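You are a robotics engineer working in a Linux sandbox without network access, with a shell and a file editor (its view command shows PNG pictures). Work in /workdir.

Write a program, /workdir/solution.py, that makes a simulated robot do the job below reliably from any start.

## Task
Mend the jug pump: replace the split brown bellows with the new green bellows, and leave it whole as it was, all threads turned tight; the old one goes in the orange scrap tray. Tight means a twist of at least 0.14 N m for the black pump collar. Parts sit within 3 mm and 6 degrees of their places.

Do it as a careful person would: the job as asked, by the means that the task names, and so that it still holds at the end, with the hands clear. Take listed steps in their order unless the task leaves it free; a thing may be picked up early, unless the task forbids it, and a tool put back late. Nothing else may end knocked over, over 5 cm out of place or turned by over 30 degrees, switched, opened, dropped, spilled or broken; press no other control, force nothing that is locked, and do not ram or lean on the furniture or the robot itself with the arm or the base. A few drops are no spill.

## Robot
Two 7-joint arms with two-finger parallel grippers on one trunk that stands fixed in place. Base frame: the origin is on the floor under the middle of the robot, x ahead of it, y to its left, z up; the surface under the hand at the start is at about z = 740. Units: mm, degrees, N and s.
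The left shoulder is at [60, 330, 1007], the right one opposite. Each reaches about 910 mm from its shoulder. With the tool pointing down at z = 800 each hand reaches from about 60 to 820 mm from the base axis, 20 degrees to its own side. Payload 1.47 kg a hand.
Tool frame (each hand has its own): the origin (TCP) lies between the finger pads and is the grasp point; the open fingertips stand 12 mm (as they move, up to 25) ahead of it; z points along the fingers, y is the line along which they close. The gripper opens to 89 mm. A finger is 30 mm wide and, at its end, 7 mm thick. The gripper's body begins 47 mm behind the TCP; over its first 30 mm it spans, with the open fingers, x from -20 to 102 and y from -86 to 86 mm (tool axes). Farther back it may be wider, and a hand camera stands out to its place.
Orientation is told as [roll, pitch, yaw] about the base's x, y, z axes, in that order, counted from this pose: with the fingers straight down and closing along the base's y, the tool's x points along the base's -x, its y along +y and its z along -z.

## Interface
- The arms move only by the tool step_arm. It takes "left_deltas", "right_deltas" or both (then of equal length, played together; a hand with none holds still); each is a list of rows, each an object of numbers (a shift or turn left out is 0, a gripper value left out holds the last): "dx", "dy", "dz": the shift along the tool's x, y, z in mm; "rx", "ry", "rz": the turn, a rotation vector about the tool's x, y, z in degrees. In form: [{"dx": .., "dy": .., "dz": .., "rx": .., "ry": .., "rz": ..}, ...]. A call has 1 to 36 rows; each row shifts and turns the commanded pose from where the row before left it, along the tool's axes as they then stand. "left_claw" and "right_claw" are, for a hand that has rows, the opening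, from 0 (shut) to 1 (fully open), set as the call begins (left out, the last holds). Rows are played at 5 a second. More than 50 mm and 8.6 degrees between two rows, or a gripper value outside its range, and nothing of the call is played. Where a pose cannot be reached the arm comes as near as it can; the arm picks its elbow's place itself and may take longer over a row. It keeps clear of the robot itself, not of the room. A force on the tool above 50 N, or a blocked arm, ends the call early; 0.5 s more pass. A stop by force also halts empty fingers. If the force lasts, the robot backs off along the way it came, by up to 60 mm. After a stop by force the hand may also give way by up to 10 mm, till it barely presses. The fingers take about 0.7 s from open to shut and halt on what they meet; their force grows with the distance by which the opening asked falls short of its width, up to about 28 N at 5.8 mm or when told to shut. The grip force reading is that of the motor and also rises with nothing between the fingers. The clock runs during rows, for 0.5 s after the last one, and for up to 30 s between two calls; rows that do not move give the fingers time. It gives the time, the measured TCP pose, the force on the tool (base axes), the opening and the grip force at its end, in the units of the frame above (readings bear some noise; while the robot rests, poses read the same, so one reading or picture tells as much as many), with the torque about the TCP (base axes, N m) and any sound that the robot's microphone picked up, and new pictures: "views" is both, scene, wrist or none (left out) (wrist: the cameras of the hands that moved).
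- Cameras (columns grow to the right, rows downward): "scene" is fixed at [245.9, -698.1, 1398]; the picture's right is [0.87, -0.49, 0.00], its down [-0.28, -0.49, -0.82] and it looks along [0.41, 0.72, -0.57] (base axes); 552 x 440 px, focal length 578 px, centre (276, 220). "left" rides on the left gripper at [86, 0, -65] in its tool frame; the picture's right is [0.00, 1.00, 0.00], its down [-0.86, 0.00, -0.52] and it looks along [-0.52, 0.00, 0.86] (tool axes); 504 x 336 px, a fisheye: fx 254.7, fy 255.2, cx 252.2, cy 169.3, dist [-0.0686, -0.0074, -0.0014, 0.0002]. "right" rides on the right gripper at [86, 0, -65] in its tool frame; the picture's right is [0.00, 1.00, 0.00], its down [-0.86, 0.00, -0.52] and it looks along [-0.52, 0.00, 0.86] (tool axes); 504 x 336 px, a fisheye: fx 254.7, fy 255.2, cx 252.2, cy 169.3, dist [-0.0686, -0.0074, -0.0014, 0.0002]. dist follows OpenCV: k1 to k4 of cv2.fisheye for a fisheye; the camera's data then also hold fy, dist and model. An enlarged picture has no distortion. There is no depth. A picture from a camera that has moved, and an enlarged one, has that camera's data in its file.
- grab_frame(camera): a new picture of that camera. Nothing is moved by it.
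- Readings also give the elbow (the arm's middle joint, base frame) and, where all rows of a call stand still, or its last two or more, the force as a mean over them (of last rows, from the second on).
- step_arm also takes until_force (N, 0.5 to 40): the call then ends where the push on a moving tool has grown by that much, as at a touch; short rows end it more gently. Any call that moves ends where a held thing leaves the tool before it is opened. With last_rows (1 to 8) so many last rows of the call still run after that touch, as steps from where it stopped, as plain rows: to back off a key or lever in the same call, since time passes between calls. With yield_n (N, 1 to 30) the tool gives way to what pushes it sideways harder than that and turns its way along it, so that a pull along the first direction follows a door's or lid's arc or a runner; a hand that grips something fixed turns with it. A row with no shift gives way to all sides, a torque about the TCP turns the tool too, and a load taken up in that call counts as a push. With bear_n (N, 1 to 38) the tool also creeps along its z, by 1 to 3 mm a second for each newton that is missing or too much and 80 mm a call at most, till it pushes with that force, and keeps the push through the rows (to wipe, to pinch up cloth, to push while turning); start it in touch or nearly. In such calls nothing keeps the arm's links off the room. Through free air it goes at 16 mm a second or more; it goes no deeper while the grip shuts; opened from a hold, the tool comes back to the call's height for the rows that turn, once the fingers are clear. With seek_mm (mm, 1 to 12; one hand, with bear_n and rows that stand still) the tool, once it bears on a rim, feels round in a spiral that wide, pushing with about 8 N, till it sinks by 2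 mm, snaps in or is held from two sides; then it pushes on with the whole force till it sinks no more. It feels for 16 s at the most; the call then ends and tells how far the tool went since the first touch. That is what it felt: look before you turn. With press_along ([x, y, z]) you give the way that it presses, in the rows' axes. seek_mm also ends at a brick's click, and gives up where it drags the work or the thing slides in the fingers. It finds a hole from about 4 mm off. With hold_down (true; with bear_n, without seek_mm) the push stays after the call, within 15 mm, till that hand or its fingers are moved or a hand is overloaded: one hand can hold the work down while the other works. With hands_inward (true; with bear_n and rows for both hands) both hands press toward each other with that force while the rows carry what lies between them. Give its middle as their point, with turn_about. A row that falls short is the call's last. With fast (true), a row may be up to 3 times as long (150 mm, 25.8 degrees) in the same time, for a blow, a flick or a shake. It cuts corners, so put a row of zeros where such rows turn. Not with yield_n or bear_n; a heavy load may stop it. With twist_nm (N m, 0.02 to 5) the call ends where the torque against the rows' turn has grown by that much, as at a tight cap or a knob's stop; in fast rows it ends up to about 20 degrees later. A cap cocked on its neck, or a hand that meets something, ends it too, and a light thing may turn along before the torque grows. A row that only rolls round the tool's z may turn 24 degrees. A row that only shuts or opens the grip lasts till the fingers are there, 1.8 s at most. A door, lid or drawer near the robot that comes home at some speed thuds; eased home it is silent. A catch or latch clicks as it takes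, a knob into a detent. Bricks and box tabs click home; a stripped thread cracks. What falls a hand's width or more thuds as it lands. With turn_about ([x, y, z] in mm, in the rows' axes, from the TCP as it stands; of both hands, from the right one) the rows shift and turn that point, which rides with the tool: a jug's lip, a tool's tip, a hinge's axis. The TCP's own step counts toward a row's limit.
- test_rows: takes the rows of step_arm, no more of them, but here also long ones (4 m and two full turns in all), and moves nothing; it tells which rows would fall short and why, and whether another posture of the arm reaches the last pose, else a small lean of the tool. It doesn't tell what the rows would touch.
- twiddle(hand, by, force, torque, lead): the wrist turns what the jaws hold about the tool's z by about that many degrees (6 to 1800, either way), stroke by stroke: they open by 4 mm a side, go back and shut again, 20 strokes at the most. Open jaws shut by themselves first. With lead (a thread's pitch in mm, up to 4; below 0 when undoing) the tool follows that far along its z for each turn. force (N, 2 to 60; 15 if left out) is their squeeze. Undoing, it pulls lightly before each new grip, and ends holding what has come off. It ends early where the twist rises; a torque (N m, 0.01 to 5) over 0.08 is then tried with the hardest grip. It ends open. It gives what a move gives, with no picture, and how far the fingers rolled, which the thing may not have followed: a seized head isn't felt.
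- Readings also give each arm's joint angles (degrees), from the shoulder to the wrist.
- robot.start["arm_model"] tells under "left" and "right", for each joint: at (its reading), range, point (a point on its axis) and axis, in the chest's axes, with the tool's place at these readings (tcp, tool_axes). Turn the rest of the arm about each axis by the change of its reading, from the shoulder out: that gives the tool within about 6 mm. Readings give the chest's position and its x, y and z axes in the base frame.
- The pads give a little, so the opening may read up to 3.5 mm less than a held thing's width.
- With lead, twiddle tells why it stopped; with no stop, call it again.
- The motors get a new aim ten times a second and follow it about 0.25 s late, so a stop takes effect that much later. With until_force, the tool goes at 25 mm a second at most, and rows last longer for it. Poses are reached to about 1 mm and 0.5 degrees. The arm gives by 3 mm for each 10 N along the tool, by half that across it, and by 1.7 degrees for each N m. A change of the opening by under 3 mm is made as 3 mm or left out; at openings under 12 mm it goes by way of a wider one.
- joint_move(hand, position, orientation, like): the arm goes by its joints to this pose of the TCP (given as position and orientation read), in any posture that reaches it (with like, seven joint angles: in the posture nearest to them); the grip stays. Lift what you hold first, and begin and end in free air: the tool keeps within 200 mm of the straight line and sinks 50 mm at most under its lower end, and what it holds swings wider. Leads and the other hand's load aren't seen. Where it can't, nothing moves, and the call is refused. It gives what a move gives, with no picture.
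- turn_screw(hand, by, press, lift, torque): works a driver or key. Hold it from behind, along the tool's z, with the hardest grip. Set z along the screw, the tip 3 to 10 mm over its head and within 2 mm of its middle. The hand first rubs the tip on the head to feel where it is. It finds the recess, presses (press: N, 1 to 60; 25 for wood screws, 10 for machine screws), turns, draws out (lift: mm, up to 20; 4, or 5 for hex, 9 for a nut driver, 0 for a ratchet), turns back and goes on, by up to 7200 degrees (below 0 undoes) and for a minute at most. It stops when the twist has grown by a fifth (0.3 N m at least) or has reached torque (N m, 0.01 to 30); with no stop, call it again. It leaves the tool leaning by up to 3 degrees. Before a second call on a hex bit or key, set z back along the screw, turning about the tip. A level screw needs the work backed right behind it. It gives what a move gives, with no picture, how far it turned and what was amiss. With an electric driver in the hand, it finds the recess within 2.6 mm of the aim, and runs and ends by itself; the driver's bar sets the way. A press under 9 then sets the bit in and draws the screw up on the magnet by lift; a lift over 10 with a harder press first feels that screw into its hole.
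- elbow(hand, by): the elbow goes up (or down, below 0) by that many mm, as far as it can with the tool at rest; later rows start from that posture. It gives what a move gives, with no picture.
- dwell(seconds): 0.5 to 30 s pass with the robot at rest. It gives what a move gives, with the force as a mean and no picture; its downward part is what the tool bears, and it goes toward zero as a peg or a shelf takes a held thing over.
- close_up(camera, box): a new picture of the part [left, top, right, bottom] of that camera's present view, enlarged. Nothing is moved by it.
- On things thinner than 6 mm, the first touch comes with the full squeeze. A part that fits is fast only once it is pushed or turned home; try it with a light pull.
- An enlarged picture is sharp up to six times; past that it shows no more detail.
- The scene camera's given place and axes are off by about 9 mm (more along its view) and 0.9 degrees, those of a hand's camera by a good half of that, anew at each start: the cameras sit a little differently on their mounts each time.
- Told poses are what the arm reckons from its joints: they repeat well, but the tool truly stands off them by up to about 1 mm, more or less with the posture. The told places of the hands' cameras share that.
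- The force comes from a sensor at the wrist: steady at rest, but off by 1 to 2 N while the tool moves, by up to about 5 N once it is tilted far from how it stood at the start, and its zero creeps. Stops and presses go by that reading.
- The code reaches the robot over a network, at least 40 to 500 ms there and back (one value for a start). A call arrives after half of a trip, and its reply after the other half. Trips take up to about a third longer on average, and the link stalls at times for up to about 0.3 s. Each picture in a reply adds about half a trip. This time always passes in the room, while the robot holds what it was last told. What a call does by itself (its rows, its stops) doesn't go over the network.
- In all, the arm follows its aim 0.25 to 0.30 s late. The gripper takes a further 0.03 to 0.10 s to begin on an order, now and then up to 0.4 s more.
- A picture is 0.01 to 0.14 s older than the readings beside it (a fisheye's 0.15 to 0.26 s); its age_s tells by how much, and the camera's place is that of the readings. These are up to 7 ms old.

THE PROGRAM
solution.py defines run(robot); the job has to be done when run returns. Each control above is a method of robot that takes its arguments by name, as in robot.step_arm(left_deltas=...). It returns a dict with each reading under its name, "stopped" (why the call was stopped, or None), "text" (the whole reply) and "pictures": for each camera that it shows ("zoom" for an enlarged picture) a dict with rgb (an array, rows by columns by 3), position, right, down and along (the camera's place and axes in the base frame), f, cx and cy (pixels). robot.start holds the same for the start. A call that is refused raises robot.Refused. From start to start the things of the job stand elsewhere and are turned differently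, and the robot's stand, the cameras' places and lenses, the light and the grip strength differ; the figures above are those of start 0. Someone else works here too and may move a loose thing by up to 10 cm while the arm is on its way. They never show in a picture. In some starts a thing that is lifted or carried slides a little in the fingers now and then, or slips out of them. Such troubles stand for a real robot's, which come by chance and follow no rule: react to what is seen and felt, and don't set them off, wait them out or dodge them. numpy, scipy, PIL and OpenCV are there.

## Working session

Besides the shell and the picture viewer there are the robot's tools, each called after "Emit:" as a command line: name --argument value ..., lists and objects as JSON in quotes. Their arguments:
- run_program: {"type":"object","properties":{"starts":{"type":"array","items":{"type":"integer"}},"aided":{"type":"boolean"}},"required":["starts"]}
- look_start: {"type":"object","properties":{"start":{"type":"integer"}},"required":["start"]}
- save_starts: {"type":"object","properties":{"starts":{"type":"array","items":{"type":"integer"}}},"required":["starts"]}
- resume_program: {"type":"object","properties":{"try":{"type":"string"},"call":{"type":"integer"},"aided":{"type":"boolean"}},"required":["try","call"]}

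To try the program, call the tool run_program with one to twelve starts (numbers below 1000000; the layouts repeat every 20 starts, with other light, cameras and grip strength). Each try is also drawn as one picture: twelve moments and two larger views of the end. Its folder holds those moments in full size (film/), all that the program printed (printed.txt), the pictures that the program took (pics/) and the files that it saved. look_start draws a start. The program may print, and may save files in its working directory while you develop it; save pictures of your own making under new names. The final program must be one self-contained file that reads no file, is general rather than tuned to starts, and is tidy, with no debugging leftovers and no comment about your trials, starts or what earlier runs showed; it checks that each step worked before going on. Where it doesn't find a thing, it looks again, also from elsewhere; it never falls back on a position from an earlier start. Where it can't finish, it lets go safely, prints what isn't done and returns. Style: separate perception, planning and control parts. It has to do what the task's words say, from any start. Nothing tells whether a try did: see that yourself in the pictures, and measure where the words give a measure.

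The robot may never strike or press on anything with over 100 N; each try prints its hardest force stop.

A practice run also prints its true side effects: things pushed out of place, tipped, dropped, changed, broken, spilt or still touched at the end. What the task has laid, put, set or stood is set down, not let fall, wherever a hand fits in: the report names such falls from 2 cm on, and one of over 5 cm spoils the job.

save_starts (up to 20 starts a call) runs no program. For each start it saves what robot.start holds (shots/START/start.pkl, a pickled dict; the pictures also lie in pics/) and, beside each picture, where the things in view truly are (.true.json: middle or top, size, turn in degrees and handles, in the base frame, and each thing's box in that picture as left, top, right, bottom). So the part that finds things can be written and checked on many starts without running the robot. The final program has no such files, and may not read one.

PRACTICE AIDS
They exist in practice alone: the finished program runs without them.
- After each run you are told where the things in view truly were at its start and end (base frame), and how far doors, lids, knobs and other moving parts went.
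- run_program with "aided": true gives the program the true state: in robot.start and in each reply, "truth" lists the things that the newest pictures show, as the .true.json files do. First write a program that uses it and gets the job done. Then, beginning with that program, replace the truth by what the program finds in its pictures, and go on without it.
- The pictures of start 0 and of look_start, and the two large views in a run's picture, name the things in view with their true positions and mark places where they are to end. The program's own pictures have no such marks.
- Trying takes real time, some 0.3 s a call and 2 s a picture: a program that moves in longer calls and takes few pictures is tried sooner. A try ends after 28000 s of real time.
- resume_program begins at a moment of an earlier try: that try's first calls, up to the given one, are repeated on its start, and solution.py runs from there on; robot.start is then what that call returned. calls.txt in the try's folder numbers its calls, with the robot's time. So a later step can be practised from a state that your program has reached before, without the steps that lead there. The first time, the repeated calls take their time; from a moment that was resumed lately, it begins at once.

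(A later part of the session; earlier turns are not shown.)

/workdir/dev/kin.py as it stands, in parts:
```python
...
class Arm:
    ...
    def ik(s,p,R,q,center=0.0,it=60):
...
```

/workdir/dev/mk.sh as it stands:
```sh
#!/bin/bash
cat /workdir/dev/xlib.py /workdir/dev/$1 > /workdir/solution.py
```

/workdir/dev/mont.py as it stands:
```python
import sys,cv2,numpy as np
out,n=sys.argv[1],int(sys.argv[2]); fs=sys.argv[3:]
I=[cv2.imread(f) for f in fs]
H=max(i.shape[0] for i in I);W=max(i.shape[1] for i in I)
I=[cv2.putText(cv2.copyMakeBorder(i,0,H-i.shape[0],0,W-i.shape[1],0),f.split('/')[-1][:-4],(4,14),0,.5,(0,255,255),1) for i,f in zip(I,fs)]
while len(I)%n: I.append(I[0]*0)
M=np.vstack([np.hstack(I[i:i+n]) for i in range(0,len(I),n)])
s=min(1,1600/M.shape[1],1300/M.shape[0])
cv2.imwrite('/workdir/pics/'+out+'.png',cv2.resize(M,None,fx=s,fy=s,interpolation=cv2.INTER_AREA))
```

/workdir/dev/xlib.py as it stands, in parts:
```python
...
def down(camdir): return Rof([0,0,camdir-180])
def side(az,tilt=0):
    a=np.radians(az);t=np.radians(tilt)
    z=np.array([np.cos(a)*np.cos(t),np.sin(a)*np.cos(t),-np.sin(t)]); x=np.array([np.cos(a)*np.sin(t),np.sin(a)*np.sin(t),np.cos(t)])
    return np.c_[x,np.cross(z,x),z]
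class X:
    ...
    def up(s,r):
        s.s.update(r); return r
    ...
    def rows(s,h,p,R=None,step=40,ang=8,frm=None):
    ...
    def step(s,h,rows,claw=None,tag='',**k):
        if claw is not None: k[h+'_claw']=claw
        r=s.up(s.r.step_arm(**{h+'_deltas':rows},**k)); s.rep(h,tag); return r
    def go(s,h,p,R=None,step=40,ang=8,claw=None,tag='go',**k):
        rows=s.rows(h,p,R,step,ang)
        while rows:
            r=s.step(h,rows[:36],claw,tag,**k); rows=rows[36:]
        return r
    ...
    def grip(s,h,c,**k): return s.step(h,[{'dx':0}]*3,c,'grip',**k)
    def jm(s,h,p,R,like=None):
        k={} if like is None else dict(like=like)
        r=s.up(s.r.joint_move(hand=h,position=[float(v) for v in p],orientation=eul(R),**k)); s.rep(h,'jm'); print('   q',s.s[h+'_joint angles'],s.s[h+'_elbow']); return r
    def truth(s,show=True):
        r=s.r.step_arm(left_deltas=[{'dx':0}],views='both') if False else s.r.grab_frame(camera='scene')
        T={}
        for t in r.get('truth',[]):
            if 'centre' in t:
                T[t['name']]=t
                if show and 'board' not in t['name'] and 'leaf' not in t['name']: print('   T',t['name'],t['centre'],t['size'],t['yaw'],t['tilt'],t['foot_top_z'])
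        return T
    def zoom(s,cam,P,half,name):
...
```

Emit:
run_program --starts '[2]' --aided true

```text
start 2: the program ran to its end; ended at 8 s after 7 calls; force stops 0; side effects: none; picture: runs/005_start2/film.png
truly, at the start (base frame, mm): white pump body middle [438.0, -17.0, 805.0], turned -88.0 degrees; new green bellows middle [475.0, 137.0, 780.0], turned -8.0 degrees; blue pump head middle [409.0, -18.0, 883.0], turned -88.0 degrees; black pump collar middle [409.0, -18.0, 861.0], turned -88.0 degrees; orange scrap tray top [420.0, -214.0, 752.0], turned -93.0 degrees; orange scrap tray middle [420.0, -214.0, 763.0], turned -93.0 degrees; teal drying board middle [399.0, -63.0, 744.0], turned -93.0 degrees; jug pump leaflet middle [713.0, -55.0, 873.0], turned -81.0 degrees
truly, at the end (base frame, mm): white pump body middle [438.0, -17.0, 805.0], turned -88.0 degrees; new green bellows middle [475.0, 137.0, 780.0], turned -8.0 degrees; blue pump head middle [409.0, -18.0, 883.0], turned -88.0 degrees; black pump collar middle [409.0, -18.0, 861.0], turned -88.0 degrees; orange scrap tray top [420.0, -214.0, 752.0], turned -93.0 degrees; orange scrap tray middle [420.0, -214.0, 763.0], turned -93.0 degrees; teal drying board middle [399.0, -63.0, 744.0], turned -93.0 degrees; jug pump leaflet middle [713.0, -55.0, 873.0], turned -81.0 degrees
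go right t 1.6 p [399.6, -149.8, 899.5] o [0.0, 0.0, -16.0] F [0.1, 0.3, 0.1] T [-0.02, 0.01, 0.0] w 88.8 0.0 
    | right joints allow a turn about the tool's z of: [310.0, -80.0]
go right t 2.5 p [400.2, -150.4, 900.3] o [0.1, 0.0, -16.0] F [-0.1, -0.1, -0.2] T [0.01, -0.01, 0.01] w 56.7 0.0 
    | right joints allow a turn about the tool's z of: [310.0, -80.0]
go right t 6.3 p [400.2, -150.2, 900.6] o [-0.1, 0.0, 74.2] F [-0.4, 0.1, -0.1] T [0.0, -0.06, 0.0] w 56.7 0.1 
    | right joints allow a turn about the tool's z of: [360.0, 0.0]
go right t 7.2 p [400.6, -150.4, 899.5] o [-0.1, 0.2, 74.0] F [0.1, 0.0, 0.2] T [-0.01, 0.01, 0.01] w 56.7 0.1 
    | right joints allow a turn about the tool's z of: [360.0, 0.0]
```

```bash
cd /workdir; python3 dev/mont.py a 2 $(ls -d runs/* | tail -1)/g?_r.png
```

```text
(no output)
```

View /workdir/pics/a.png

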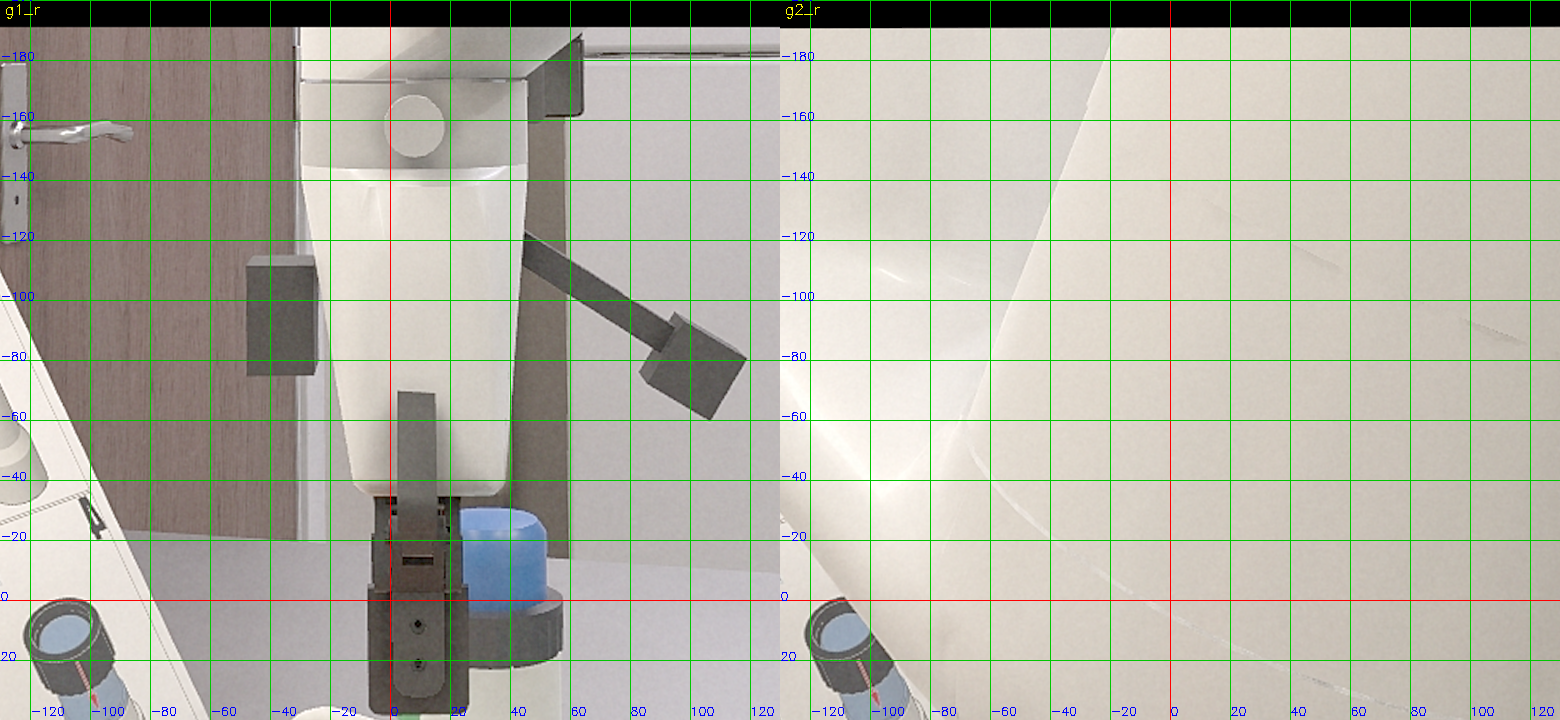

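```bash
cd /workdir/dev; sed -n '/^def rot/,/^if __name__/p' kin.py | head -n -1 >> xlib.py; cat > e4.py <<'E'
def run(robot):
    x=X(robot)
    P=np.array([409.,-18,0])
    az=-45
    Rh=side(az,4); a=np.array([np.cos(np.radians(az)),np.sin(np.radians(az)),0])
    A=Arm(robot.start,'left')
    q,e=A.ik(P-a*70+[0,0,812],Rh,[-52,83,61,142,129,39,129],center=.3);print(q,e)
    q,e=A.ik(P-a*70+[0,0,900],Rh,q);print(q,e)
    x.jm('left',P-a*90+[0,0,930],Rh,like=[float(v) for v in q])
    x.go('left',P-a*70+[0,0,812],Rh,step=25); print(x.s['left_joint angles'],x.s['left_elbow'])
    x.go('left',P-a*70+[0,0,812],Rh,views='wrist')
    x.go('left',P-a*4+[0,0,812],Rh,step=15); print(x.s['left_joint angles'],x.s['left_elbow'])
    x.go('left',P-a*4+[0,0,812],Rh,step=20)
    x.grip('left',0,views='wrist')
    print(x.s['left_joint angles'],x.s['left_elbow'])
    x.truth()
    x.zoom('scene',P+[-40,0,860],130,'hold')
    x.jm('right',P+[0,0,1000],down(az))
    x.go('right',P+[0,0,960],down(az),views='wrist')
    for z in (880,866):
        print(z,robot.test_rows(right_deltas=x.rows('right',P+[0,0,z],down(az)))['text'])
    x.go('right',P+[0,0,868],down(az),step=15,views='wrist')
    x.zoom('scene',P+[-40,0,860],130,'hold2')
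    for s in (1,-1):
        print(s,robot.test_rows(right_deltas=[{'rz':s*10}]*18)['text'])
E
./mk.sh e4.py
```

```text
(no output)
```

Emit:
run_program --starts '[2]' --aided true

```text
start 2: the program crashed; ended at 0 s after 1 calls; force stops 0; side effects: none; picture: runs/006_start2/film.png
truly, at the start (base frame, mm): white pump body middle [438.0, -17.0, 805.0], turned -88.0 degrees; new green bellows middle [475.0, 137.0, 780.0], turned -8.0 degrees; blue pump head middle [409.0, -18.0, 883.0], turned -88.0 degrees; black pump collar middle [409.0, -18.0, 861.0], turned -88.0 degrees; orange scrap tray top [420.0, -214.0, 752.0], turned -93.0 degrees; orange scrap tray middle [420.0, -214.0, 763.0], turned -93.0 degrees; teal drying board middle [399.0, -63.0, 744.0], turned -93.0 degrees; jug pump leaflet middle [713.0, -55.0, 873.0], turned -81.0 degrees
truly, at the end (base frame, mm): white pump body middle [438.0, -17.0, 805.0], turned -88.0 degrees; new green bellows middle [475.0, 137.0, 780.0], turned -8.0 degrees; blue pump head middle [409.0, -18.0, 883.0], turned -88.0 degrees; black pump collar middle [409.0, -18.0, 861.0], turned -88.0 degrees; orange scrap tray top [420.0, -214.0, 752.0], turned -93.0 degrees; orange scrap tray middle [420.0, -214.0, 763.0], turned -93.0 degrees; teal drying board middle [399.0, -63.0, 744.0], turned -93.0 degrees; jug pump leaflet middle [713.0, -55.0, 873.0], turned -81.0 degrees
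[-61.55  82.86  51.53 159.56 137.47  57.24 110.55] 1.6816178079655704e-15
[-70.42  77.67  71.68 167.42 157.39  52.59 107.1 ] 1.5811548928278776e-05
Traceback (most recent call last):
  File "solution.py", line 104, in run
    x.jm('left',P-a*90+[0,0,930],Rh,like=[float(v) for v in q])
    ~~~~^^^^^^^^^^^^^^^^^^^^^^^^^^^^^^^^^^^^^^^^^^^^^^^^^^^^^^^
  File "solution.py", line 47, in jm
    r=s.up(s.r.joint_move(hand=h,position=[float(v) for v in p],orientation=eul(R),**k)); s.rep(h,'jm'); print('   q',s.s[h+'_joint angles'],s.s[h+'_elbow']); return r
           ~~~~~~~~~~~~~~^^^^^^^^^^^^^^^^^^^^^^^^^^^^^^^^^^^^^^^^^^^^^^^^^^^^^^^^^^^^^^
Refused: it found no way there; nothing moved
```

```bash
cd /workdir; cat > dev/pr.sh <<'E'
cat $(ls -d /workdir/runs/* | tail -${1:-1} | head -1)/printed.txt | sed 's/\(right\|left\) joints allow[^]]*]//' | grep -v '^ *| *$' | cut -c1-240
E
chmod +x dev/pr.sh; dev/pr.sh | head -14; R=$(ls -d runs/* | tail -1); ls $R/pics | grep png | tr '\n' ' '; python3 dev/mont.py a 3 $R/hold*.png $R/pics/0*[1-9]_left.png $R/pics/0*[1-9]_right.png
```

```text
[-61.55  82.86  51.53 159.56 137.47  57.24 110.55] 1.6816178079655704e-15
[-70.42  77.67  71.68 167.42 157.39  52.59 107.1 ] 1.5811548928278776e-05
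Traceback (most recent call last):
  File "solution.py", line 104, in run
    x.jm('left',P-a*90+[0,0,930],Rh,like=[float(v) for v in q])
    ~~~~^^^^^^^^^^^^^^^^^^^^^^^^^^^^^^^^^^^^^^^^^^^^^^^^^^^^^^^
  File "solution.py", line 47, in jm
    r=s.up(s.r.joint_move(hand=h,position=[float(v) for v in p],orientation=eul(R),**k)); s.rep(h,'jm'); print('   q',s.s[h+'_joint angles'],s.s[h+'_elbow']); return r
           ~~~~~~~~~~~~~~^^^^^^^^^^^^^^^^^^^^^^^^^^^^^^^^^^^^^^^^^^^^^^^^^^^^^^^^^^^^^^
000_left.png 000_right.png 000_scene.png [ WARN:0@0.006] global loadsave.cpp:275 findDecoder imread_('runs/006_start2/hold*.png'): can't open/read file: check file path/integrity
[ WARN:0@0.006] global loadsave.cpp:275 findDecoder imread_('runs/006_start2/pics/0*[1-9]_left.png'): can't open/read file: check file path/integrity
[ WARN:0@0.006] global loadsave.cpp:275 findDecoder imread_('runs/006_start2/pics/0*[1-9]_right.png'): can't open/read file: check file path/integrity
Traceback (most recent call last):
  File "/workdir/dev/mont.py", line 4, in <module>
    H=max(i.shape[0] for i in I);W=max(i.shape[1] for i in I)
  File "/workdir/dev/mont.py", line 4, in <genexpr>
    H=max(i.shape[0] for i in I);W=max(i.shape[1] for i in I)
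          ^^^^^^^
AttributeError: 'NoneType' object has no attribute 'shape'
```

View /workdir/pics/a.png

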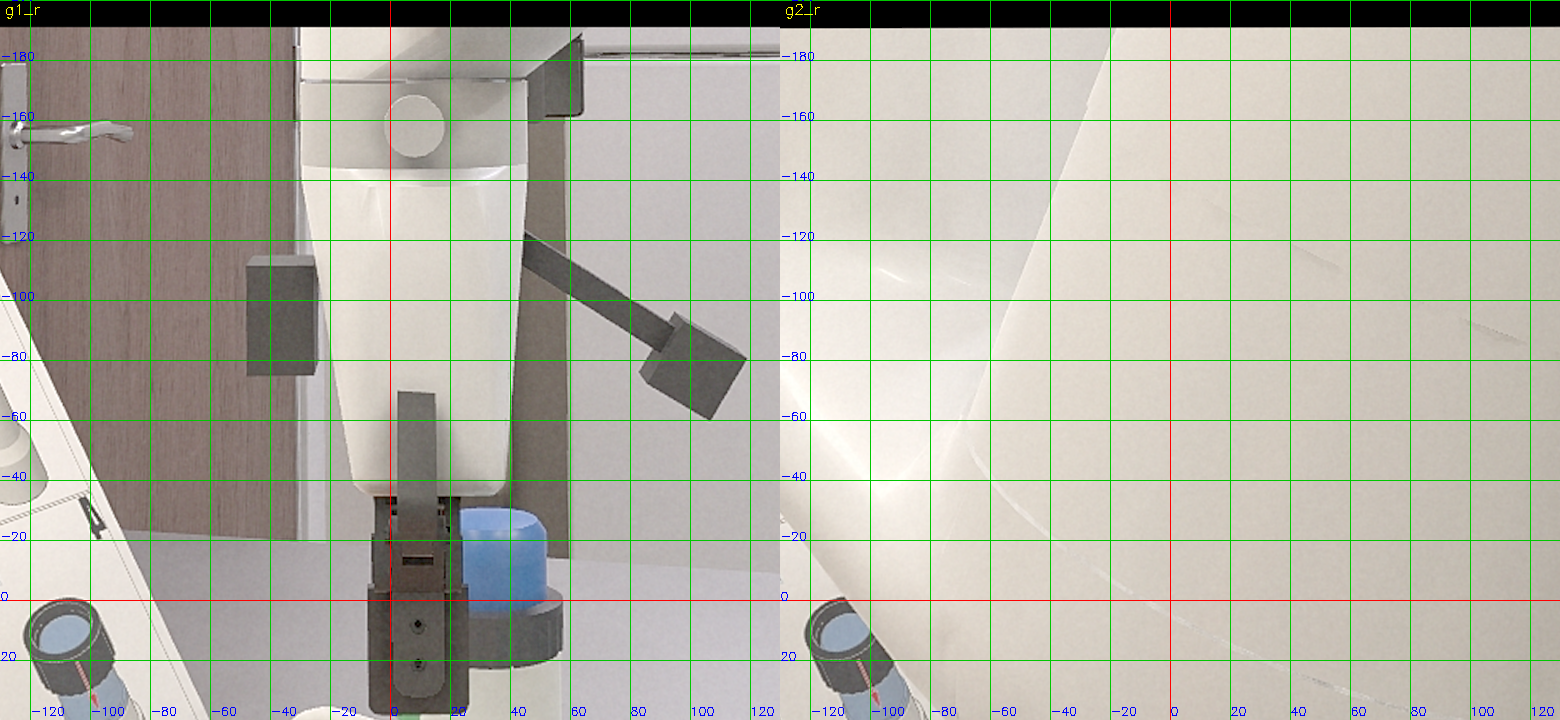

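```bash
cd /workdir/dev; cat > e4.py <<'E'
def jpath(x,h,A,q1,maxstep=35):
    q0=np.array(x.s[h+'_joint angles']); n=int(np.ceil(np.abs(q1-q0).max()/maxstep))
    for i in range(1,n+1):
        q=q0+(q1-q0)*i/n; p,R,Pj,_=A.fk(q); print('  via',q.round(),p.round(),Pj[4].round())
        x.jm(h,p,R,like=[float(v) for v in q])
def run(robot):
    x=X(robot)
    P=np.array([409.,-18,0])
    az=0
    Rh=side(az,4); a=np.array([np.cos(np.radians(az)),np.sin(np.radians(az)),0])
    A=Arm(robot.start,'left')
    x.go('right',[400,-330,1100],down(90+45))
    q,e=A.ik(P-a*20+[0,0,812],Rh,[17,58,52,138,-136,123,152],center=.3);print(q,e)
    q,e=A.ik(P-a*40+[0,0,1000],Rh,q);print(q,e)
    q0=np.array(x.s['left_joint angles']); q0[6]=q[6]
    jpath(x,'left',A,q0,400)
    jpath(x,'left',A,q)
    x.go('left',P-a*30+[0,0,930],Rh,step=25,views='wrist'); print(x.s['left_joint angles'],x.s['left_elbow'])
    x.go('left',P-a*30+[0,0,812],Rh,step=25); print(x.s['left_joint angles'],x.s['left_elbow'])
    x.go('left',P-a*4+[0,0,812],Rh,step=15); print(x.s['left_joint angles'],x.s['left_elbow'])
    x.go('left',P-a*4+[0,0,812],Rh,step=20)
    x.grip('left',0,views='wrist')
    print(x.s['left_joint angles'],x.s['left_elbow'])
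    x.truth()
    x.zoom('scene',P+[-60,0,900],200,'hold')
    x.jm('right',P+[0,0,1000],down(az))
    x.go('right',P+[0,0,960],down(az),views='wrist')
    for z in (880,866):
        print(z,robot.test_rows(right_deltas=x.rows('right',P+[0,0,z],down(az)))['text'])
    x.go('right',P+[0,0,868],down(az),step=15,views='wrist')
    x.zoom('scene',P+[-40,0,860],130,'hold2')
    for s in (1,-1):
        print(s,robot.test_rows(right_deltas=[{'rz':s*10}]*18)['text'])
E
./mk.sh e4.py
```

```text
(no output)
```

Emit:
run_program --starts '[2]' --aided true

```text
start 2: the program ran to its end; ended at 30 s after 22 calls; force stops 0; side effects: pump body is still touched; picture: runs/007_start2/film.png
truly, at the start (base frame, mm): white pump body middle [438.0, -17.0, 805.0], turned -88.0 degrees; new green bellows middle [475.0, 137.0, 780.0], turned -8.0 degrees; blue pump head middle [409.0, -18.0, 883.0], turned -88.0 degrees; black pump collar middle [409.0, -18.0, 861.0], turned -88.0 degrees; orange scrap tray top [420.0, -214.0, 752.0], turned -93.0 degrees; orange scrap tray middle [420.0, -214.0, 763.0], turned -93.0 degrees; teal drying board middle [399.0, -63.0, 744.0], turned -93.0 degrees; jug pump leaflet middle [713.0, -55.0, 873.0], turned -81.0 degrees
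truly, at the end (base frame, mm): white pump body middle [438.0, -17.0, 805.0], turned -88.0 degrees; new green bellows middle [475.0, 137.0, 780.0], turned -8.0 degrees; blue pump head middle [409.0, -18.0, 883.0], turned -88.0 degrees; black pump collar middle [409.0, -18.0, 861.0], turned -88.0 degrees; orange scrap tray top [420.0, -214.0, 752.0], turned -93.0 degrees; teal drying board middle [399.0, -63.0, 744.0], turned -93.0 degrees; orange scrap tray middle [420.0, -214.0, 763.0], turned -93.0 degrees; jug pump leaflet middle [713.0, -55.0, 873.0], turned -81.0 degrees
. 1071.]
jm left t 14.2 p [368.6, -18.1, 1000.0] o [-2.2, 85.8, 178.0] F [0.8, 2.3, -1.0] T [-0.03, -0.13, -0.34] w 88.8 0.2 
   q [-14.1, 33.8, 98.1, 146.5, -112.7, 109.4, 135.7] [225.1, 318.3, 1254.8]
go left t 15.5 p [378.9, -18.3, 929.9] o [-1.5, 86.5, 178.3] F [1.1, 2.4, -0.9] T [-0.03, -0.13, -0.36] w 88.8 0.0 
    | left joints allow a turn about the tool's z of: [320.0, -70.0]
[2.5, 36.3, 76.5, 145.8, -117.7, 111.1, 145.2] [241.2, 271.0, 1236.1]
go left t 17.3 p [378.9, -18.2, 811.8] o [1.6, 85.9, -178.5] F [0.9, 2.1, -1.5] T [-0.03, -0.2, -0.31] w 88.8 0.1 
    | left joints allow a turn about the tool's z of: [340.0, -50.0]
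[19.9, 54.0, 54.4, 139.7, -127.2, 119.6, 155.6] [284.8, 203.0, 1155.0]
go left t 18.4 p [405.7, -17.9, 812.0] o [0.9, 85.8, -179.1] F [0.8, 2.3, -0.9] T [-0.03, -0.14, -0.33] w 88.8 0.1 
    | left joints allow a turn about the tool's z of: [340.0, -50.0]
[17.7, 52.3, 52.5, 138.5, -130.0, 115.6, 154.0] [286.9, 213.9, 1161.1]
go left t 19.3 p [404.1, -18.7, 812.2] o [1.2, 85.8, -178.9] F [1.5, 2.4, -1.0] T [-0.03, -0.13, -0.35] w 88.8 0.0 
    | left joints allow a turn about the tool's z of: [340.0, -50.0]
grip left t 21.0 p [404.4, -18.3, 812.3] o [2.2, 85.8, -177.9] F [1.2, 2.2, -0.6] T [-0.04, -0.1, -0.34] w 55.6 27.7 
    | left joints allow a turn about the tool's z of: [340.0, -50.0]
[17.8, 52.3, 52.6, 138.6, -129.9, 115.7, 154.2] [287.1, 212.9, 1161.0]
   T white pump body [438.0, -17.0, 805.0] [68.0, 126.0, 115.0] -88.0 0 [748.0, 863.0]
   T new green bellows [475.0, 137.0, 780.0] [38.0, 38.0, 64.0] -8.0 0 [748.0, 812.0]
   T blue pump head [409.0, -18.0, 883.0] [49.0, 49.0, 40.0] -88.0 0 [863.0, 903.0]
   T black pump collar [409.0, -18.0, 861.0] [58.0, 58.0, 20.0] -88.0 0 [851.0, 871.0]
   T orange scrap tray [420.0, -214.0, 763.0] [100.0, 120.0, 30.0] -93.0 0 [748.0, 778.0]
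jm right t 25.7 p [409.5, -18.0, 999.6] o [0.1, 0.1, -179.9] F [0.3, -0.4, -0.6] T [0.05, 0.03, 0.0] w 88.8 0.1 
   q [43.6, -1.4, -1.8, 113.1, -0.2, 68.2, 41.8] [93.9, -300.2, 1301.1]
go right t 26.6 p [409.0, -17.7, 961.6] o [-0.3, -0.2, 179.7] F [0.1, -0.3, 0.0] T [0.04, 0.01, 0.01] w 88.8 0.0 
    | right joints allow a turn about the tool's z of: [130.0, -210.0]
880 every row is in reach
866 every row is in reach
go right t 29.2 p [408.6, -18.7, 866.7] o [0.1, 0.0, -179.8] F [0.1, 0.0, -0.2] T [0.0, 0.01, 0.01] w 88.8 0.2 
    | right joints allow a turn about the tool's z of: [130.0, -220.0]
1 every row is in reach
-1 every row is in reach
```

```bash
cd /workdir; dev/pr.sh | head -32; R=$(ls -d runs/* | tail -1); python3 dev/mont.py a 3 $R/hold*.png $R/pics/0*[1-9]_left.png $R/pics/0*[1-9]_right.png 2>&1 | tail -1
```

```text
go right t 1.8 p [399.5, -330.4, 1100.0] o [0.1, 0.2, -44.9] F [-0.3, 0.2, 0.1] T [-0.04, -0.03, 0.0] w 88.8 0.0 
[  14.84   58.17   56.99  139.88 -133.15  122.48  151.43] 1.5158245029548805e-15
[ -13.84   35.75   97.95  146.85 -114.07  111.08  135.19] 1.1427557056025121e-06
  via [ 37. -15. -12. 116.  -3.  79. 135.] [ 431.  170. 1065.] [ 363.  203. 1312.]
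jm left t 8.4 p [431.9, 169.3, 1065.4] o [0.1, 0.0, -70.9] F [0.1, 0.0, -0.2] T [0.0, 0.02, 0.0] w 88.8 0.0 
   q [31.7, -14.6, -7.2, 115.9, -1.9, 78.5, 134.2] [43.0, 348.0, 1304.0]
  via [ 20.  -2.  19. 124. -30.  87. 134.] [401. 207. 963.] [ 348.   91. 1187.]
jm left t 9.8 p [400.2, 206.9, 962.2] o [-3.1, 40.5, -95.7] F [0.6, 1.6, 0.1] T [-0.18, 0.06, 0.07] w 88.8 0.1 
   q [21.4, -2.0, 18.1, 123.8, -30.1, 86.6, 134.5] [91.1, 300.0, 1302.1]
  via [  9.  11.  45. 131. -58.  95. 135.] [408. 201. 927.] [ 289.   34. 1083.]
jm left t 11.3 p [408.2, 201.2, 926.9] o [-28.6, 63.3, -145.8] F [0.9, 2.9, -0.4] T [-0.13, 0.02, -0.03] w 88.8 0.0 
   q [9.4, 10.3, 44.8, 131.5, -57.9, 94.5, 134.6] [142.0, 279.1, 1288.7]
  via [ -2.  23.  72. 139. -86. 103. 135.] [414. 109. 924.] [ 204.   18. 1043.]
jm left t 12.7 p [414.0, 108.7, 924.3] o [-49.4, 69.7, 162.0] F [1.6, 2.8, -1.1] T [-0.01, -0.09, -0.21] w 88.8 0.1 
   q [-0.4, 20.9, 69.1, 138.9, -84.7, 100.8, 134.5] [182.0, 282.0, 1274.1]
  via [ -14.   36.   98.  147. -114.  111.  135.] [ 369.  -18. 1000.] [ 127.   36. 1071.]
jm left t 14.2 p [368.6, -18.1, 1000.0] o [-2.2, 85.8, 178.0] F [0.8, 2.3, -1.0] T [-0.03, -0.13, -0.34] w 88.8 0.2 
   q [-14.1, 33.8, 98.1, 146.5, -112.7, 109.4, 135.7] [225.1, 318.3, 1254.8]
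go left t 15.5 p [378.9, -18.3, 929.9] o [-1.5, 86.5, 178.3] F [1.1, 2.4, -0.9] T [-0.03, -0.13, -0.36] w 88.8 0.0 
[2.5, 36.3, 76.5, 145.8, -117.7, 111.1, 145.2] [241.2, 271.0, 1236.1]
go left t 17.3 p [378.9, -18.2, 811.8] o [1.6, 85.9, -178.5] F [0.9, 2.1, -1.5] T [-0.03, -0.2, -0.31] w 88.8 0.1 
[19.9, 54.0, 54.4, 139.7, -127.2, 119.6, 155.6] [284.8, 203.0, 1155.0]
go left t 18.4 p [405.7, -17.9, 812.0] o [0.9, 85.8, -179.1] F [0.8, 2.3, -0.9] T [-0.03, -0.14, -0.33] w 88.8 0.1 
[17.7, 52.3, 52.5, 138.5, -130.0, 115.6, 154.0] [286.9, 213.9, 1161.1]
go left t 19.3 p [404.1, -18.7, 812.2] o [1.2, 85.8, -178.9] F [1.5, 2.4, -1.0] T [-0.03, -0.13, -0.35] w 88.8 0.0 
grip left t 21.0 p [404.4, -18.3, 812.3] o [2.2, 85.8, -177.9] F [1.2, 2.2, -0.6] T [-0.04, -0.1, -0.34] w 55.6 27.7 
[17.8, 52.3, 52.6, 138.6, -129.9, 115.7, 154.2] [287.1, 212.9, 1161.0]
   T white pump body [438.0, -17.0, 805.0] [68.0, 126.0, 115.0] -88.0 0 [748.0, 863.0]
   T new green bellows [475.0, 137.0, 780.0] [38.0, 38.0, 64.0] -8.0 0 [748.0, 812.0]
   T blue pump head [409.0, -18.0, 883.0] [49.0, 49.0, 40.0] -88.0 0 [863.0, 903.0]
   T black pump collar [409.0, -18.0, 861.0] [58.0, 58.0, 20.0] -88.0 0 [851.0, 871.0]
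   T orange scrap tray [420.0, -214.0, 763.0] [100.0, 120.0, 30.0] -93.0 0 [748.0, 778.0]
```

View /workdir/pics/a.png

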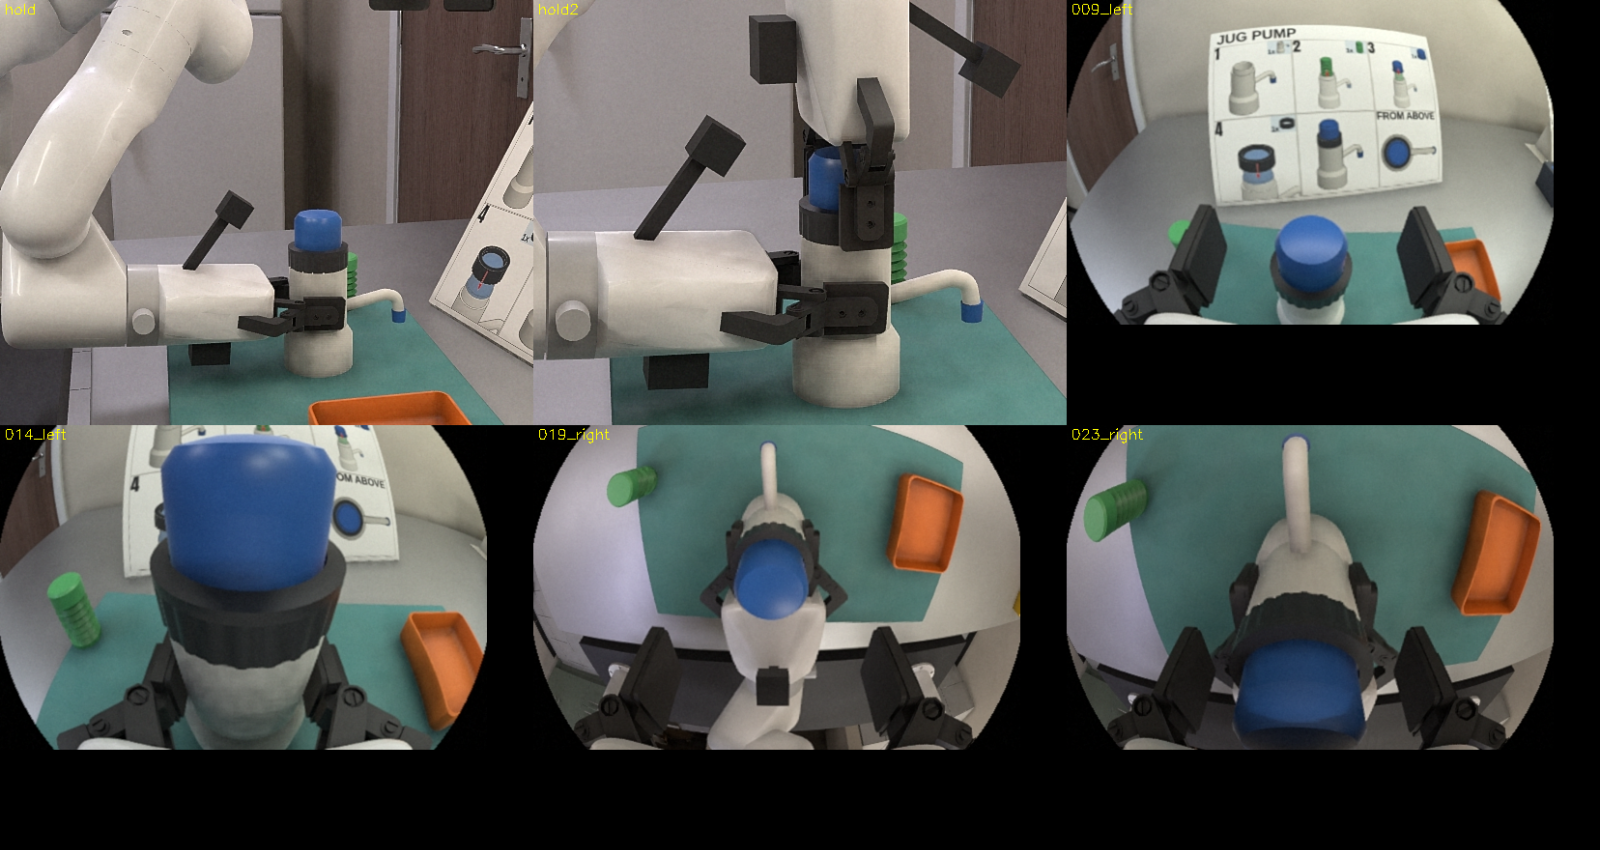

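```bash
cd /workdir/dev; cat > e5.py <<'E'
def run(robot):
    x=X(robot)
    P=np.array([409.,-18,0])
    z=867.
    def T():
        t=x.truth(False)
        print('    ',[(k.split()[-1],v['centre'],v['yaw'],v['tilt']) for k,v in t.items() if 'pump' in k and 'leaf' not in k])
    for k in range(10):
        x.go('right',P+[0,0,z],down(-45),claw=.8,tag='back')
        x.grip('right',0)
        if k==0:
            for i in range(6):
                x.step('right',[{'rz':-1.5}]*1); 
            T()
        x.go('right',P+[0,0,z+.75],down(45),tag='turn')
        T()
        x.step('right',[{'dz':-1}]*3,tag='pull',until_force=6)
        T()
        if k%2: x.up(robot.step_arm(left_deltas=[{'dx':0}],views='wrist'))
        x.go('right',P+[0,0,z+.75],down(45),tag='turn')
        x.grip('right',.8)
        z+=.75
E
./mk.sh e5.py; tail -3 ../runs/007_start2/calls.txt
```

```text
20 29.4 s close_up
21 29.7 s test_rows
22 29.9 s test_rows
```

Emit:
resume_program --try "runs/007_start2" --call 22 --aided true

```text
start 2: the program ran to its end; ended at 167 s after 92 calls; force stops 0; side effects: pump body is still touched; picture: runs/008_start2/film.png
truly, at the start (base frame, mm): white pump body middle [438.0, -17.0, 805.0], turned -88.0 degrees; new green bellows middle [475.0, 137.0, 780.0], turned -8.0 degrees; blue pump head middle [409.0, -18.0, 883.0], turned -88.0 degrees; black pump collar middle [409.0, -18.0, 861.0], turned -88.0 degrees; orange scrap tray top [420.0, -214.0, 752.0], turned -93.0 degrees; orange scrap tray middle [420.0, -214.0, 763.0], turned -93.0 degrees; teal drying board middle [399.0, -63.0, 744.0], turned -93.0 degrees; jug pump leaflet middle [713.0, -55.0, 873.0], turned -81.0 degrees
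truly, at the end (base frame, mm): white pump body middle [436.0, -12.0, 806.0], turned -78.0 degrees; new green bellows middle [475.0, 137.0, 780.0], turned -8.0 degrees; blue pump head middle [408.0, -18.0, 883.0], turned -76.0 degrees; black pump collar middle [408.0, -18.0, 867.0], turned 22.0 degrees; orange scrap tray top [420.0, -214.0, 752.0], turned -93.0 degrees; teal drying board middle [399.0, -63.0, 744.0], turned -93.0 degrees; orange scrap tray middle [420.0, -214.0, 763.0], turned -93.0 degrees; jug pump leaflet middle [713.0, -55.0, 873.0], turned -81.0 degrees
 joints allow a turn about the tool's z of: [90.0, -270.0]
turn right t 149.0 p [408.1, -19.3, 873.5] o [0.2, -0.7, -134.6] F [-0.2, 0.3, -0.4] T [-0.04, -0.03, 0.01] w 57.1 27.4 
    | right joints allow a turn about the tool's z of: [180.0, -170.0]
     [('body', [438.0, -17.0, 806.0], -88.0, 0), ('head', [408.0, -19.0, 883.0], -86.0, 0), ('collar', [408.0, -19.0, 879.0], 8.0, 1)]
pull right t 150.5 p [408.0, -19.0, 875.9] o [0.2, -0.6, -134.7] F [0.0, -0.3, -0.2] T [0.05, -0.02, 0.0] w 57.1 26.9 
    | right joints allow a turn about the tool's z of: [180.0, -170.0]
     [('body', [438.0, -17.0, 806.0], -88.0, 0), ('head', [408.0, -19.0, 883.0], -86.0, 0), ('collar', [408.0, -19.0, 881.0], 8.0, 1)]
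turn right t 151.7 p [409.7, -18.0, 873.5] o [-0.2, 0.0, -135.2] F [-0.2, -0.2, -0.2] T [0.03, -0.04, 0.01] w 57.1 26.8 
    | right joints allow a turn about the tool's z of: [180.0, -170.0]
grip right t 153.2 p [409.4, -18.1, 873.8] o [-0.2, 0.0, -135.2] F [-0.1, -0.4, 0.1] T [0.06, -0.03, 0.0] w 71.2 0.1 
    | right joints allow a turn about the tool's z of: [180.0, -170.0]
back right t 156.3 p [409.5, -18.2, 873.8] o [-0.3, -0.1, 135.2] F [-0.4, -0.5, -0.1] T [0.08, -0.06, 0.01] w 71.2 0.1 
    | right joints allow a turn about the tool's z of: [90.0, -260.0]
grip right t 158.1 p [409.2, -18.4, 874.0] o [-0.1, -0.1, 135.3] F [-0.5, -0.5, 0.2] T [0.04, -0.06, 0.01] w 57.1 27.7 
    | right joints allow a turn about the tool's z of: [90.0, -260.0]
turn right t 161.2 p [408.8, -17.5, 875.1] o [-0.1, 0.2, -136.2] F [-0.4, 1.7, 2.1] T [0.16, 0.0, -0.63] w 58.0 27.9 
    | right joints allow a turn about the tool's z of: [180.0, -170.0]
     [('body', [436.0, -12.0, 805.0], -77.0, 0), ('head', [408.0, -18.0, 883.0], -75.0, 0), ('collar', [408.0, -18.0, 867.0], 21.0, 0)]
pull right t 162.8 p [408.6, -17.9, 876.5] o [0.1, 0.0, -135.6] F [0.3, 0.0, -0.7] T [0.03, 0.03, 0.02] w 58.0 27.6 
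    | right joints allow a turn about the tool's z of: [180.0, -170.0]
     [('body', [436.0, -12.0, 805.0], -79.0, 0), ('head', [408.0, -18.0, 883.0], -76.0, 0), ('collar', [408.0, -19.0, 869.0], 22.0, 0)]
turn right t 165.0 p [409.3, -17.8, 875.2] o [-0.1, 0.4, -134.7] F [-1.0, 0.9, 0.2] T [0.02, -0.01, 0.01] w 58.0 28.1 
    | right joints allow a turn about the tool's z of: [180.0, -170.0]
grip right t 166.5 p [409.3, -18.2, 874.2] o [-0.1, 0.4, -134.7] F [-0.1, 0.1, 0.1] T [-0.01, -0.03, 0.0] w 70.8 0.0 
    | right joints allow a turn about the tool's z of: [180.0, -170.0]
```

```bash
cd /workdir; dev/pr.sh | grep -v -e ^back -e '^grip.* w 7'| sed 's/ o \[[^]]*\]//' | cut -c1-190
```

```text
grip right t 33.3 p [408.6, -17.7, 867.3] F [-0.8, -2.8, 0.7] T [0.02, 0.01, 0.03] w 58.0 27.6 
 right t 34.2 p [408.4, -18.0, 867.3] F [-0.3, -0.7, -0.1] T [-0.15, 0.06, -0.2] w 58.0 27.8 
 right t 35.1 p [408.6, -17.7, 867.3] F [-0.9, -2.4, 0.4] T [-0.04, 0.0, -0.21] w 58.0 27.7 
 right t 36.0 p [408.5, -17.8, 867.3] F [-0.5, -0.6, -0.5] T [-0.08, -0.03, -0.22] w 58.0 27.6 
 right t 36.9 p [408.5, -17.8, 867.3] F [0.2, -0.5, -0.4] T [0.03, 0.06, -0.24] w 58.0 28.2 
 right t 37.8 p [408.7, -17.6, 867.4] F [-0.7, -2.3, 0.3] T [-0.06, 0.04, -0.22] w 58.0 27.1 
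 right t 38.7 p [408.6, -17.8, 867.3] F [-0.1, -1.3, 0.2] T [0.02, 0.02, -0.19] w 58.0 27.4 
     [('body', [438.0, -17.0, 805.0], -87.0, 0), ('head', [409.0, -18.0, 883.0], -87.0, 0), ('collar', [409.0, -18.0, 861.0], -79.0, 0)]
turn right t 41.9 p [408.9, -18.0, 868.3] F [-1.5, -3.2, 2.6] T [-0.05, 0.01, -0.02] w 58.0 27.8 
     [('body', [438.0, -17.0, 805.0], -88.0, 0), ('head', [409.0, -18.0, 883.0], -88.0, 0), ('collar', [409.0, -18.0, 862.0], 3.0, 0)]
pull right t 43.5 p [408.8, -18.0, 868.6] F [0.1, -2.3, -3.6] T [-0.04, -0.01, 0.03] w 58.0 27.8 
     [('body', [438.0, -17.0, 806.0], -88.0, 0), ('head', [409.0, -18.0, 883.0], -88.0, 0), ('collar', [409.0, -18.0, 862.0], 2.0, 0)]
turn right t 44.6 p [408.9, -18.3, 868.5] F [-0.4, -1.6, -4.1] T [-0.2, -0.13, 0.05] w 58.0 27.9 
grip right t 50.9 p [408.9, -18.6, 868.5] F [-0.2, -0.6, -0.2] T [0.09, -0.03, 0.01] w 58.0 28.0 
turn right t 54.0 p [409.0, -18.3, 869.0] F [-0.7, 0.0, 1.9] T [-0.04, -0.04, 0.0] w 58.0 27.7 
     [('body', [438.0, -17.0, 805.0], -88.0, 0), ('head', [409.0, -18.0, 883.0], -88.0, 0), ('collar', [409.0, -18.0, 862.0], 92.0, 0)]
pull right t 55.6 p [408.8, -18.7, 869.5] F [0.3, 0.3, -4.0] T [-0.03, -0.11, 0.04] w 58.0 27.6 
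     [('body', [438.0, -18.0, 806.0], -88.0, 0), ('head', [409.0, -18.0, 883.0], -88.0, 0), ('collar', [409.0, -19.0, 863.0], 92.0, 0)]
turn right t 57.7 p [409.2, -18.4, 869.2] F [-0.1, -0.1, -4.1] T [0.06, -0.11, 0.03] w 58.0 27.6 
grip right t 64.0 p [408.9, -18.2, 867.8] F [-0.4, -0.6, -0.2] T [0.04, -0.06, 0.03] w 57.5 27.4 
turn right t 67.2 p [408.6, -18.3, 868.7] F [0.0, -0.4, -0.1] T [0.02, -0.02, 0.0] w 57.5 28.0 
     [('body', [438.0, -17.0, 805.0], -88.0, 0), ('head', [409.0, -18.0, 883.0], -88.0, 0), ('collar', [409.0, -18.0, 863.0], -178.0, 0)]
pull right t 68.7 p [408.7, -18.4, 869.8] F [0.8, -1.1, -5.4] T [0.01, -0.07, 0.02] w 57.5 27.5 
     [('body', [438.0, -17.0, 807.0], -88.0, 0), ('head', [409.0, -18.0, 884.0], -88.0, 0), ('collar', [409.0, -18.0, 864.0], -178.0, 0)]
turn right t 69.9 p [408.9, -18.1, 870.0] F [0.7, -1.6, -5.9] T [-0.01, -0.06, 0.02] w 57.5 27.5 
grip right t 77.1 p [408.8, -18.1, 872.7] F [-0.8, -2.6, 0.7] T [-0.01, 0.03, 0.02] w 58.0 27.8 
turn right t 80.2 p [409.2, -18.2, 873.4] F [-3.2, -4.0, 6.4] T [0.05, 0.11, -0.02] w 58.0 28.0 
     [('body', [438.0, -17.0, 805.0], -88.0, 0), ('head', [409.0, -18.0, 883.0], -88.0, 0), ('collar', [409.0, -18.0, 864.0], -88.0, 0)]
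pull right t 81.7 p [409.1, -18.3, 873.4] F [-0.9, -1.6, -0.2] T [0.11, -0.01, 0.0] w 58.0 28.0 
     [('body', [438.0, -17.0, 805.0], -88.0, 0), ('head', [409.0, -18.0, 883.0], -88.0, 0), ('collar', [409.0, -18.0, 864.0], -88.0, 0)]
turn right t 83.9 p [409.2, -17.9, 873.4] F [-4.5, -5.6, 8.6] T [0.04, 0.25, 0.01] w 58.0 27.2 
grip right t 90.5 p [408.8, -17.6, 866.3] F [-1.3, -2.5, 0.6] T [-0.05, -0.04, 0.01] w 57.5 27.6 
turn right t 93.7 p [408.7, -18.5, 868.5] F [-0.1, -2.6, -5.9] T [-0.03, -0.11, -0.02] w 57.5 27.6 
     [('body', [438.0, -17.0, 807.0], -88.0, 0), ('head', [409.0, -18.0, 885.0], -88.0, 0), ('collar', [409.0, -18.0, 866.0], 2.0, 0)]
pull right t 95.2 p [408.5, -18.6, 870.0] F [0.1, -3.4, -9.6] T [-0.03, -0.35, 0.02] w 57.5 27.1 
     [('body', [438.0, -18.0, 808.0], -88.0, 0), ('head', [409.0, -18.0, 886.0], -88.0, 0), ('collar', [409.0, -18.0, 868.0], 2.0, 0)]
turn right t 96.4 p [408.6, -18.9, 870.3] F [0.9, -2.7, -8.8] T [-0.09, -0.09, 0.01] w 57.5 27.3 
grip right t 104.3 p [409.5, -16.8, 878.0] F [-1.6, -2.7, 1.1] T [0.05, 0.03, 0.02] w 58.0 28.0 
turn right t 107.4 p [409.3, -17.5, 878.3] F [-5.3, -6.9, 12.3] T [0.09, 0.15, -0.03] w 58.0 28.3 
     [('body', [439.0, -16.0, 805.0], -87.0, 0), ('head', [410.0, -16.0, 883.0], -87.0, 0), ('collar', [410.0, -17.0, 865.0], 93.0, 0)]
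pull right t 109.0 p [409.4, -17.5, 878.4] F [-3.0, -3.9, 5.9] T [0.15, 0.03, -0.03] w 58.0 28.0 
     [('body', [439.0, -16.0, 805.0], -87.0, 0), ('head', [410.0, -17.0, 883.0], -87.0, 0), ('collar', [410.0, -17.0, 865.0], 93.0, 0)]
turn right t 111.2 p [409.6, -17.1, 878.1] F [-6.4, -5.8, 17.6] T [-0.04, 0.09, 0.02] w 58.0 27.8 
grip right t 118.1 p [408.7, -18.2, 861.2] F [-0.3, -0.2, 0.1] T [0.03, -0.02, 0.0] w 57.5 27.8 
turn right t 121.4 p [409.6, -18.8, 866.8] F [1.2, -3.0, -13.8] T [0.0, -0.18, -0.02] w 57.5 27.2 
     [('body', [439.0, -17.0, 810.0], -87.0, 0), ('head', [410.0, -18.0, 888.0], -87.0, 0), ('collar', [410.0, -18.0, 871.0], -177.0, 0)]
pull right t 123.0 p [409.0, -19.6, 868.2] F [2.0, -2.3, -16.4] T [-0.01, -0.28, 0.03] w 57.5 27.4 
     [('body', [438.0, -18.0, 812.0], -88.0, 0), ('head', [409.0, -19.0, 889.0], -88.0, 0), ('collar', [409.0, -19.0, 872.0], -177.0, 0)]
turn right t 124.1 p [408.6, -19.3, 870.0] F [3.3, -3.5, -19.8] T [-0.09, -0.32, 0.01] w 57.5 27.7 
grip right t 131.7 p [408.7, -16.8, 886.1] F [-1.4, -1.3, 0.3] T [0.03, -0.06, 0.01] w 58.0 27.2 
turn right t 134.8 p [410.5, -16.7, 883.2] F [-5.3, -5.5, 17.1] T [-0.04, 0.09, -0.03] w 58.0 27.4 
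     [('body', [439.0, -16.0, 805.0], -87.0, 0), ('head', [410.0, -17.0, 883.0], -87.0, 0), ('collar', [410.0, -17.0, 867.0], -86.0, 0)]
pull right t 136.4 p [410.4, -16.7, 883.2] F [-3.6, -3.9, 11.9] T [-0.02, -0.05, 0.01] w 57.5 27.2 
     [('body', [439.0, -16.0, 805.0], -87.0, 0), ('head', [410.0, -17.0, 883.0], -87.0, 0), ('collar', [410.0, -17.0, 867.0], -86.0, 0)]
turn right t 138.6 p [410.9, -16.0, 877.9] F [-2.0, -2.9, 18.6] T [0.06, 0.1, -0.03] w 57.5 28.0 
grip right t 145.8 p [407.6, -19.3, 862.2] F [1.8, 1.8, 0.3] T [0.08, -0.12, 0.0] w 57.1 27.3 
turn right t 149.0 p [408.1, -19.3, 873.5] F [-0.2, 0.3, -0.4] T [-0.04, -0.03, 0.01] w 57.1 27.4 
     [('body', [438.0, -17.0, 806.0], -88.0, 0), ('head', [408.0, -19.0, 883.0], -86.0, 0), ('collar', [408.0, -19.0, 879.0], 8.0, 1)]
pull right t 150.5 p [408.0, -19.0, 875.9] F [0.0, -0.3, -0.2] T [0.05, -0.02, 0.0] w 57.1 26.9 
     [('body', [438.0, -17.0, 806.0], -88.0, 0), ('head', [408.0, -19.0, 883.0], -86.0, 0), ('collar', [408.0, -19.0, 881.0], 8.0, 1)]
turn right t 151.7 p [409.7, -18.0, 873.5] F [-0.2, -0.2, -0.2] T [0.03, -0.04, 0.01] w 57.1 26.8 
grip right t 158.1 p [409.2, -18.4, 874.0] F [-0.5, -0.5, 0.2] T [0.04, -0.06, 0.01] w 57.1 27.7 
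turn right t 161.2 p [408.8, -17.5, 875.1] F [-0.4, 1.7, 2.1] T [0.16, 0.0, -0.63] w 58.0 27.9 
     [('body', [436.0, -12.0, 805.0], -77.0, 0), ('head', [408.0, -18.0, 883.0], -75.0, 0), ('collar', [408.0, -18.0, 867.0], 21.0, 0)]
pull right t 162.8 p [408.6, -17.9, 876.5] F [0.3, 0.0, -0.7] T [0.03, 0.03, 0.02] w 58.0 27.6 
     [('body', [436.0, -12.0, 805.0], -79.0, 0), ('head', [408.0, -18.0, 883.0], -76.0, 0), ('collar', [408.0, -19.0, 869.0], 22.0, 0)]
turn right t 165.0 p [409.3, -17.8, 875.2] F [-1.0, 0.9, 0.2] T [0.02, -0.01, 0.01] w 58.0 28.1 
```

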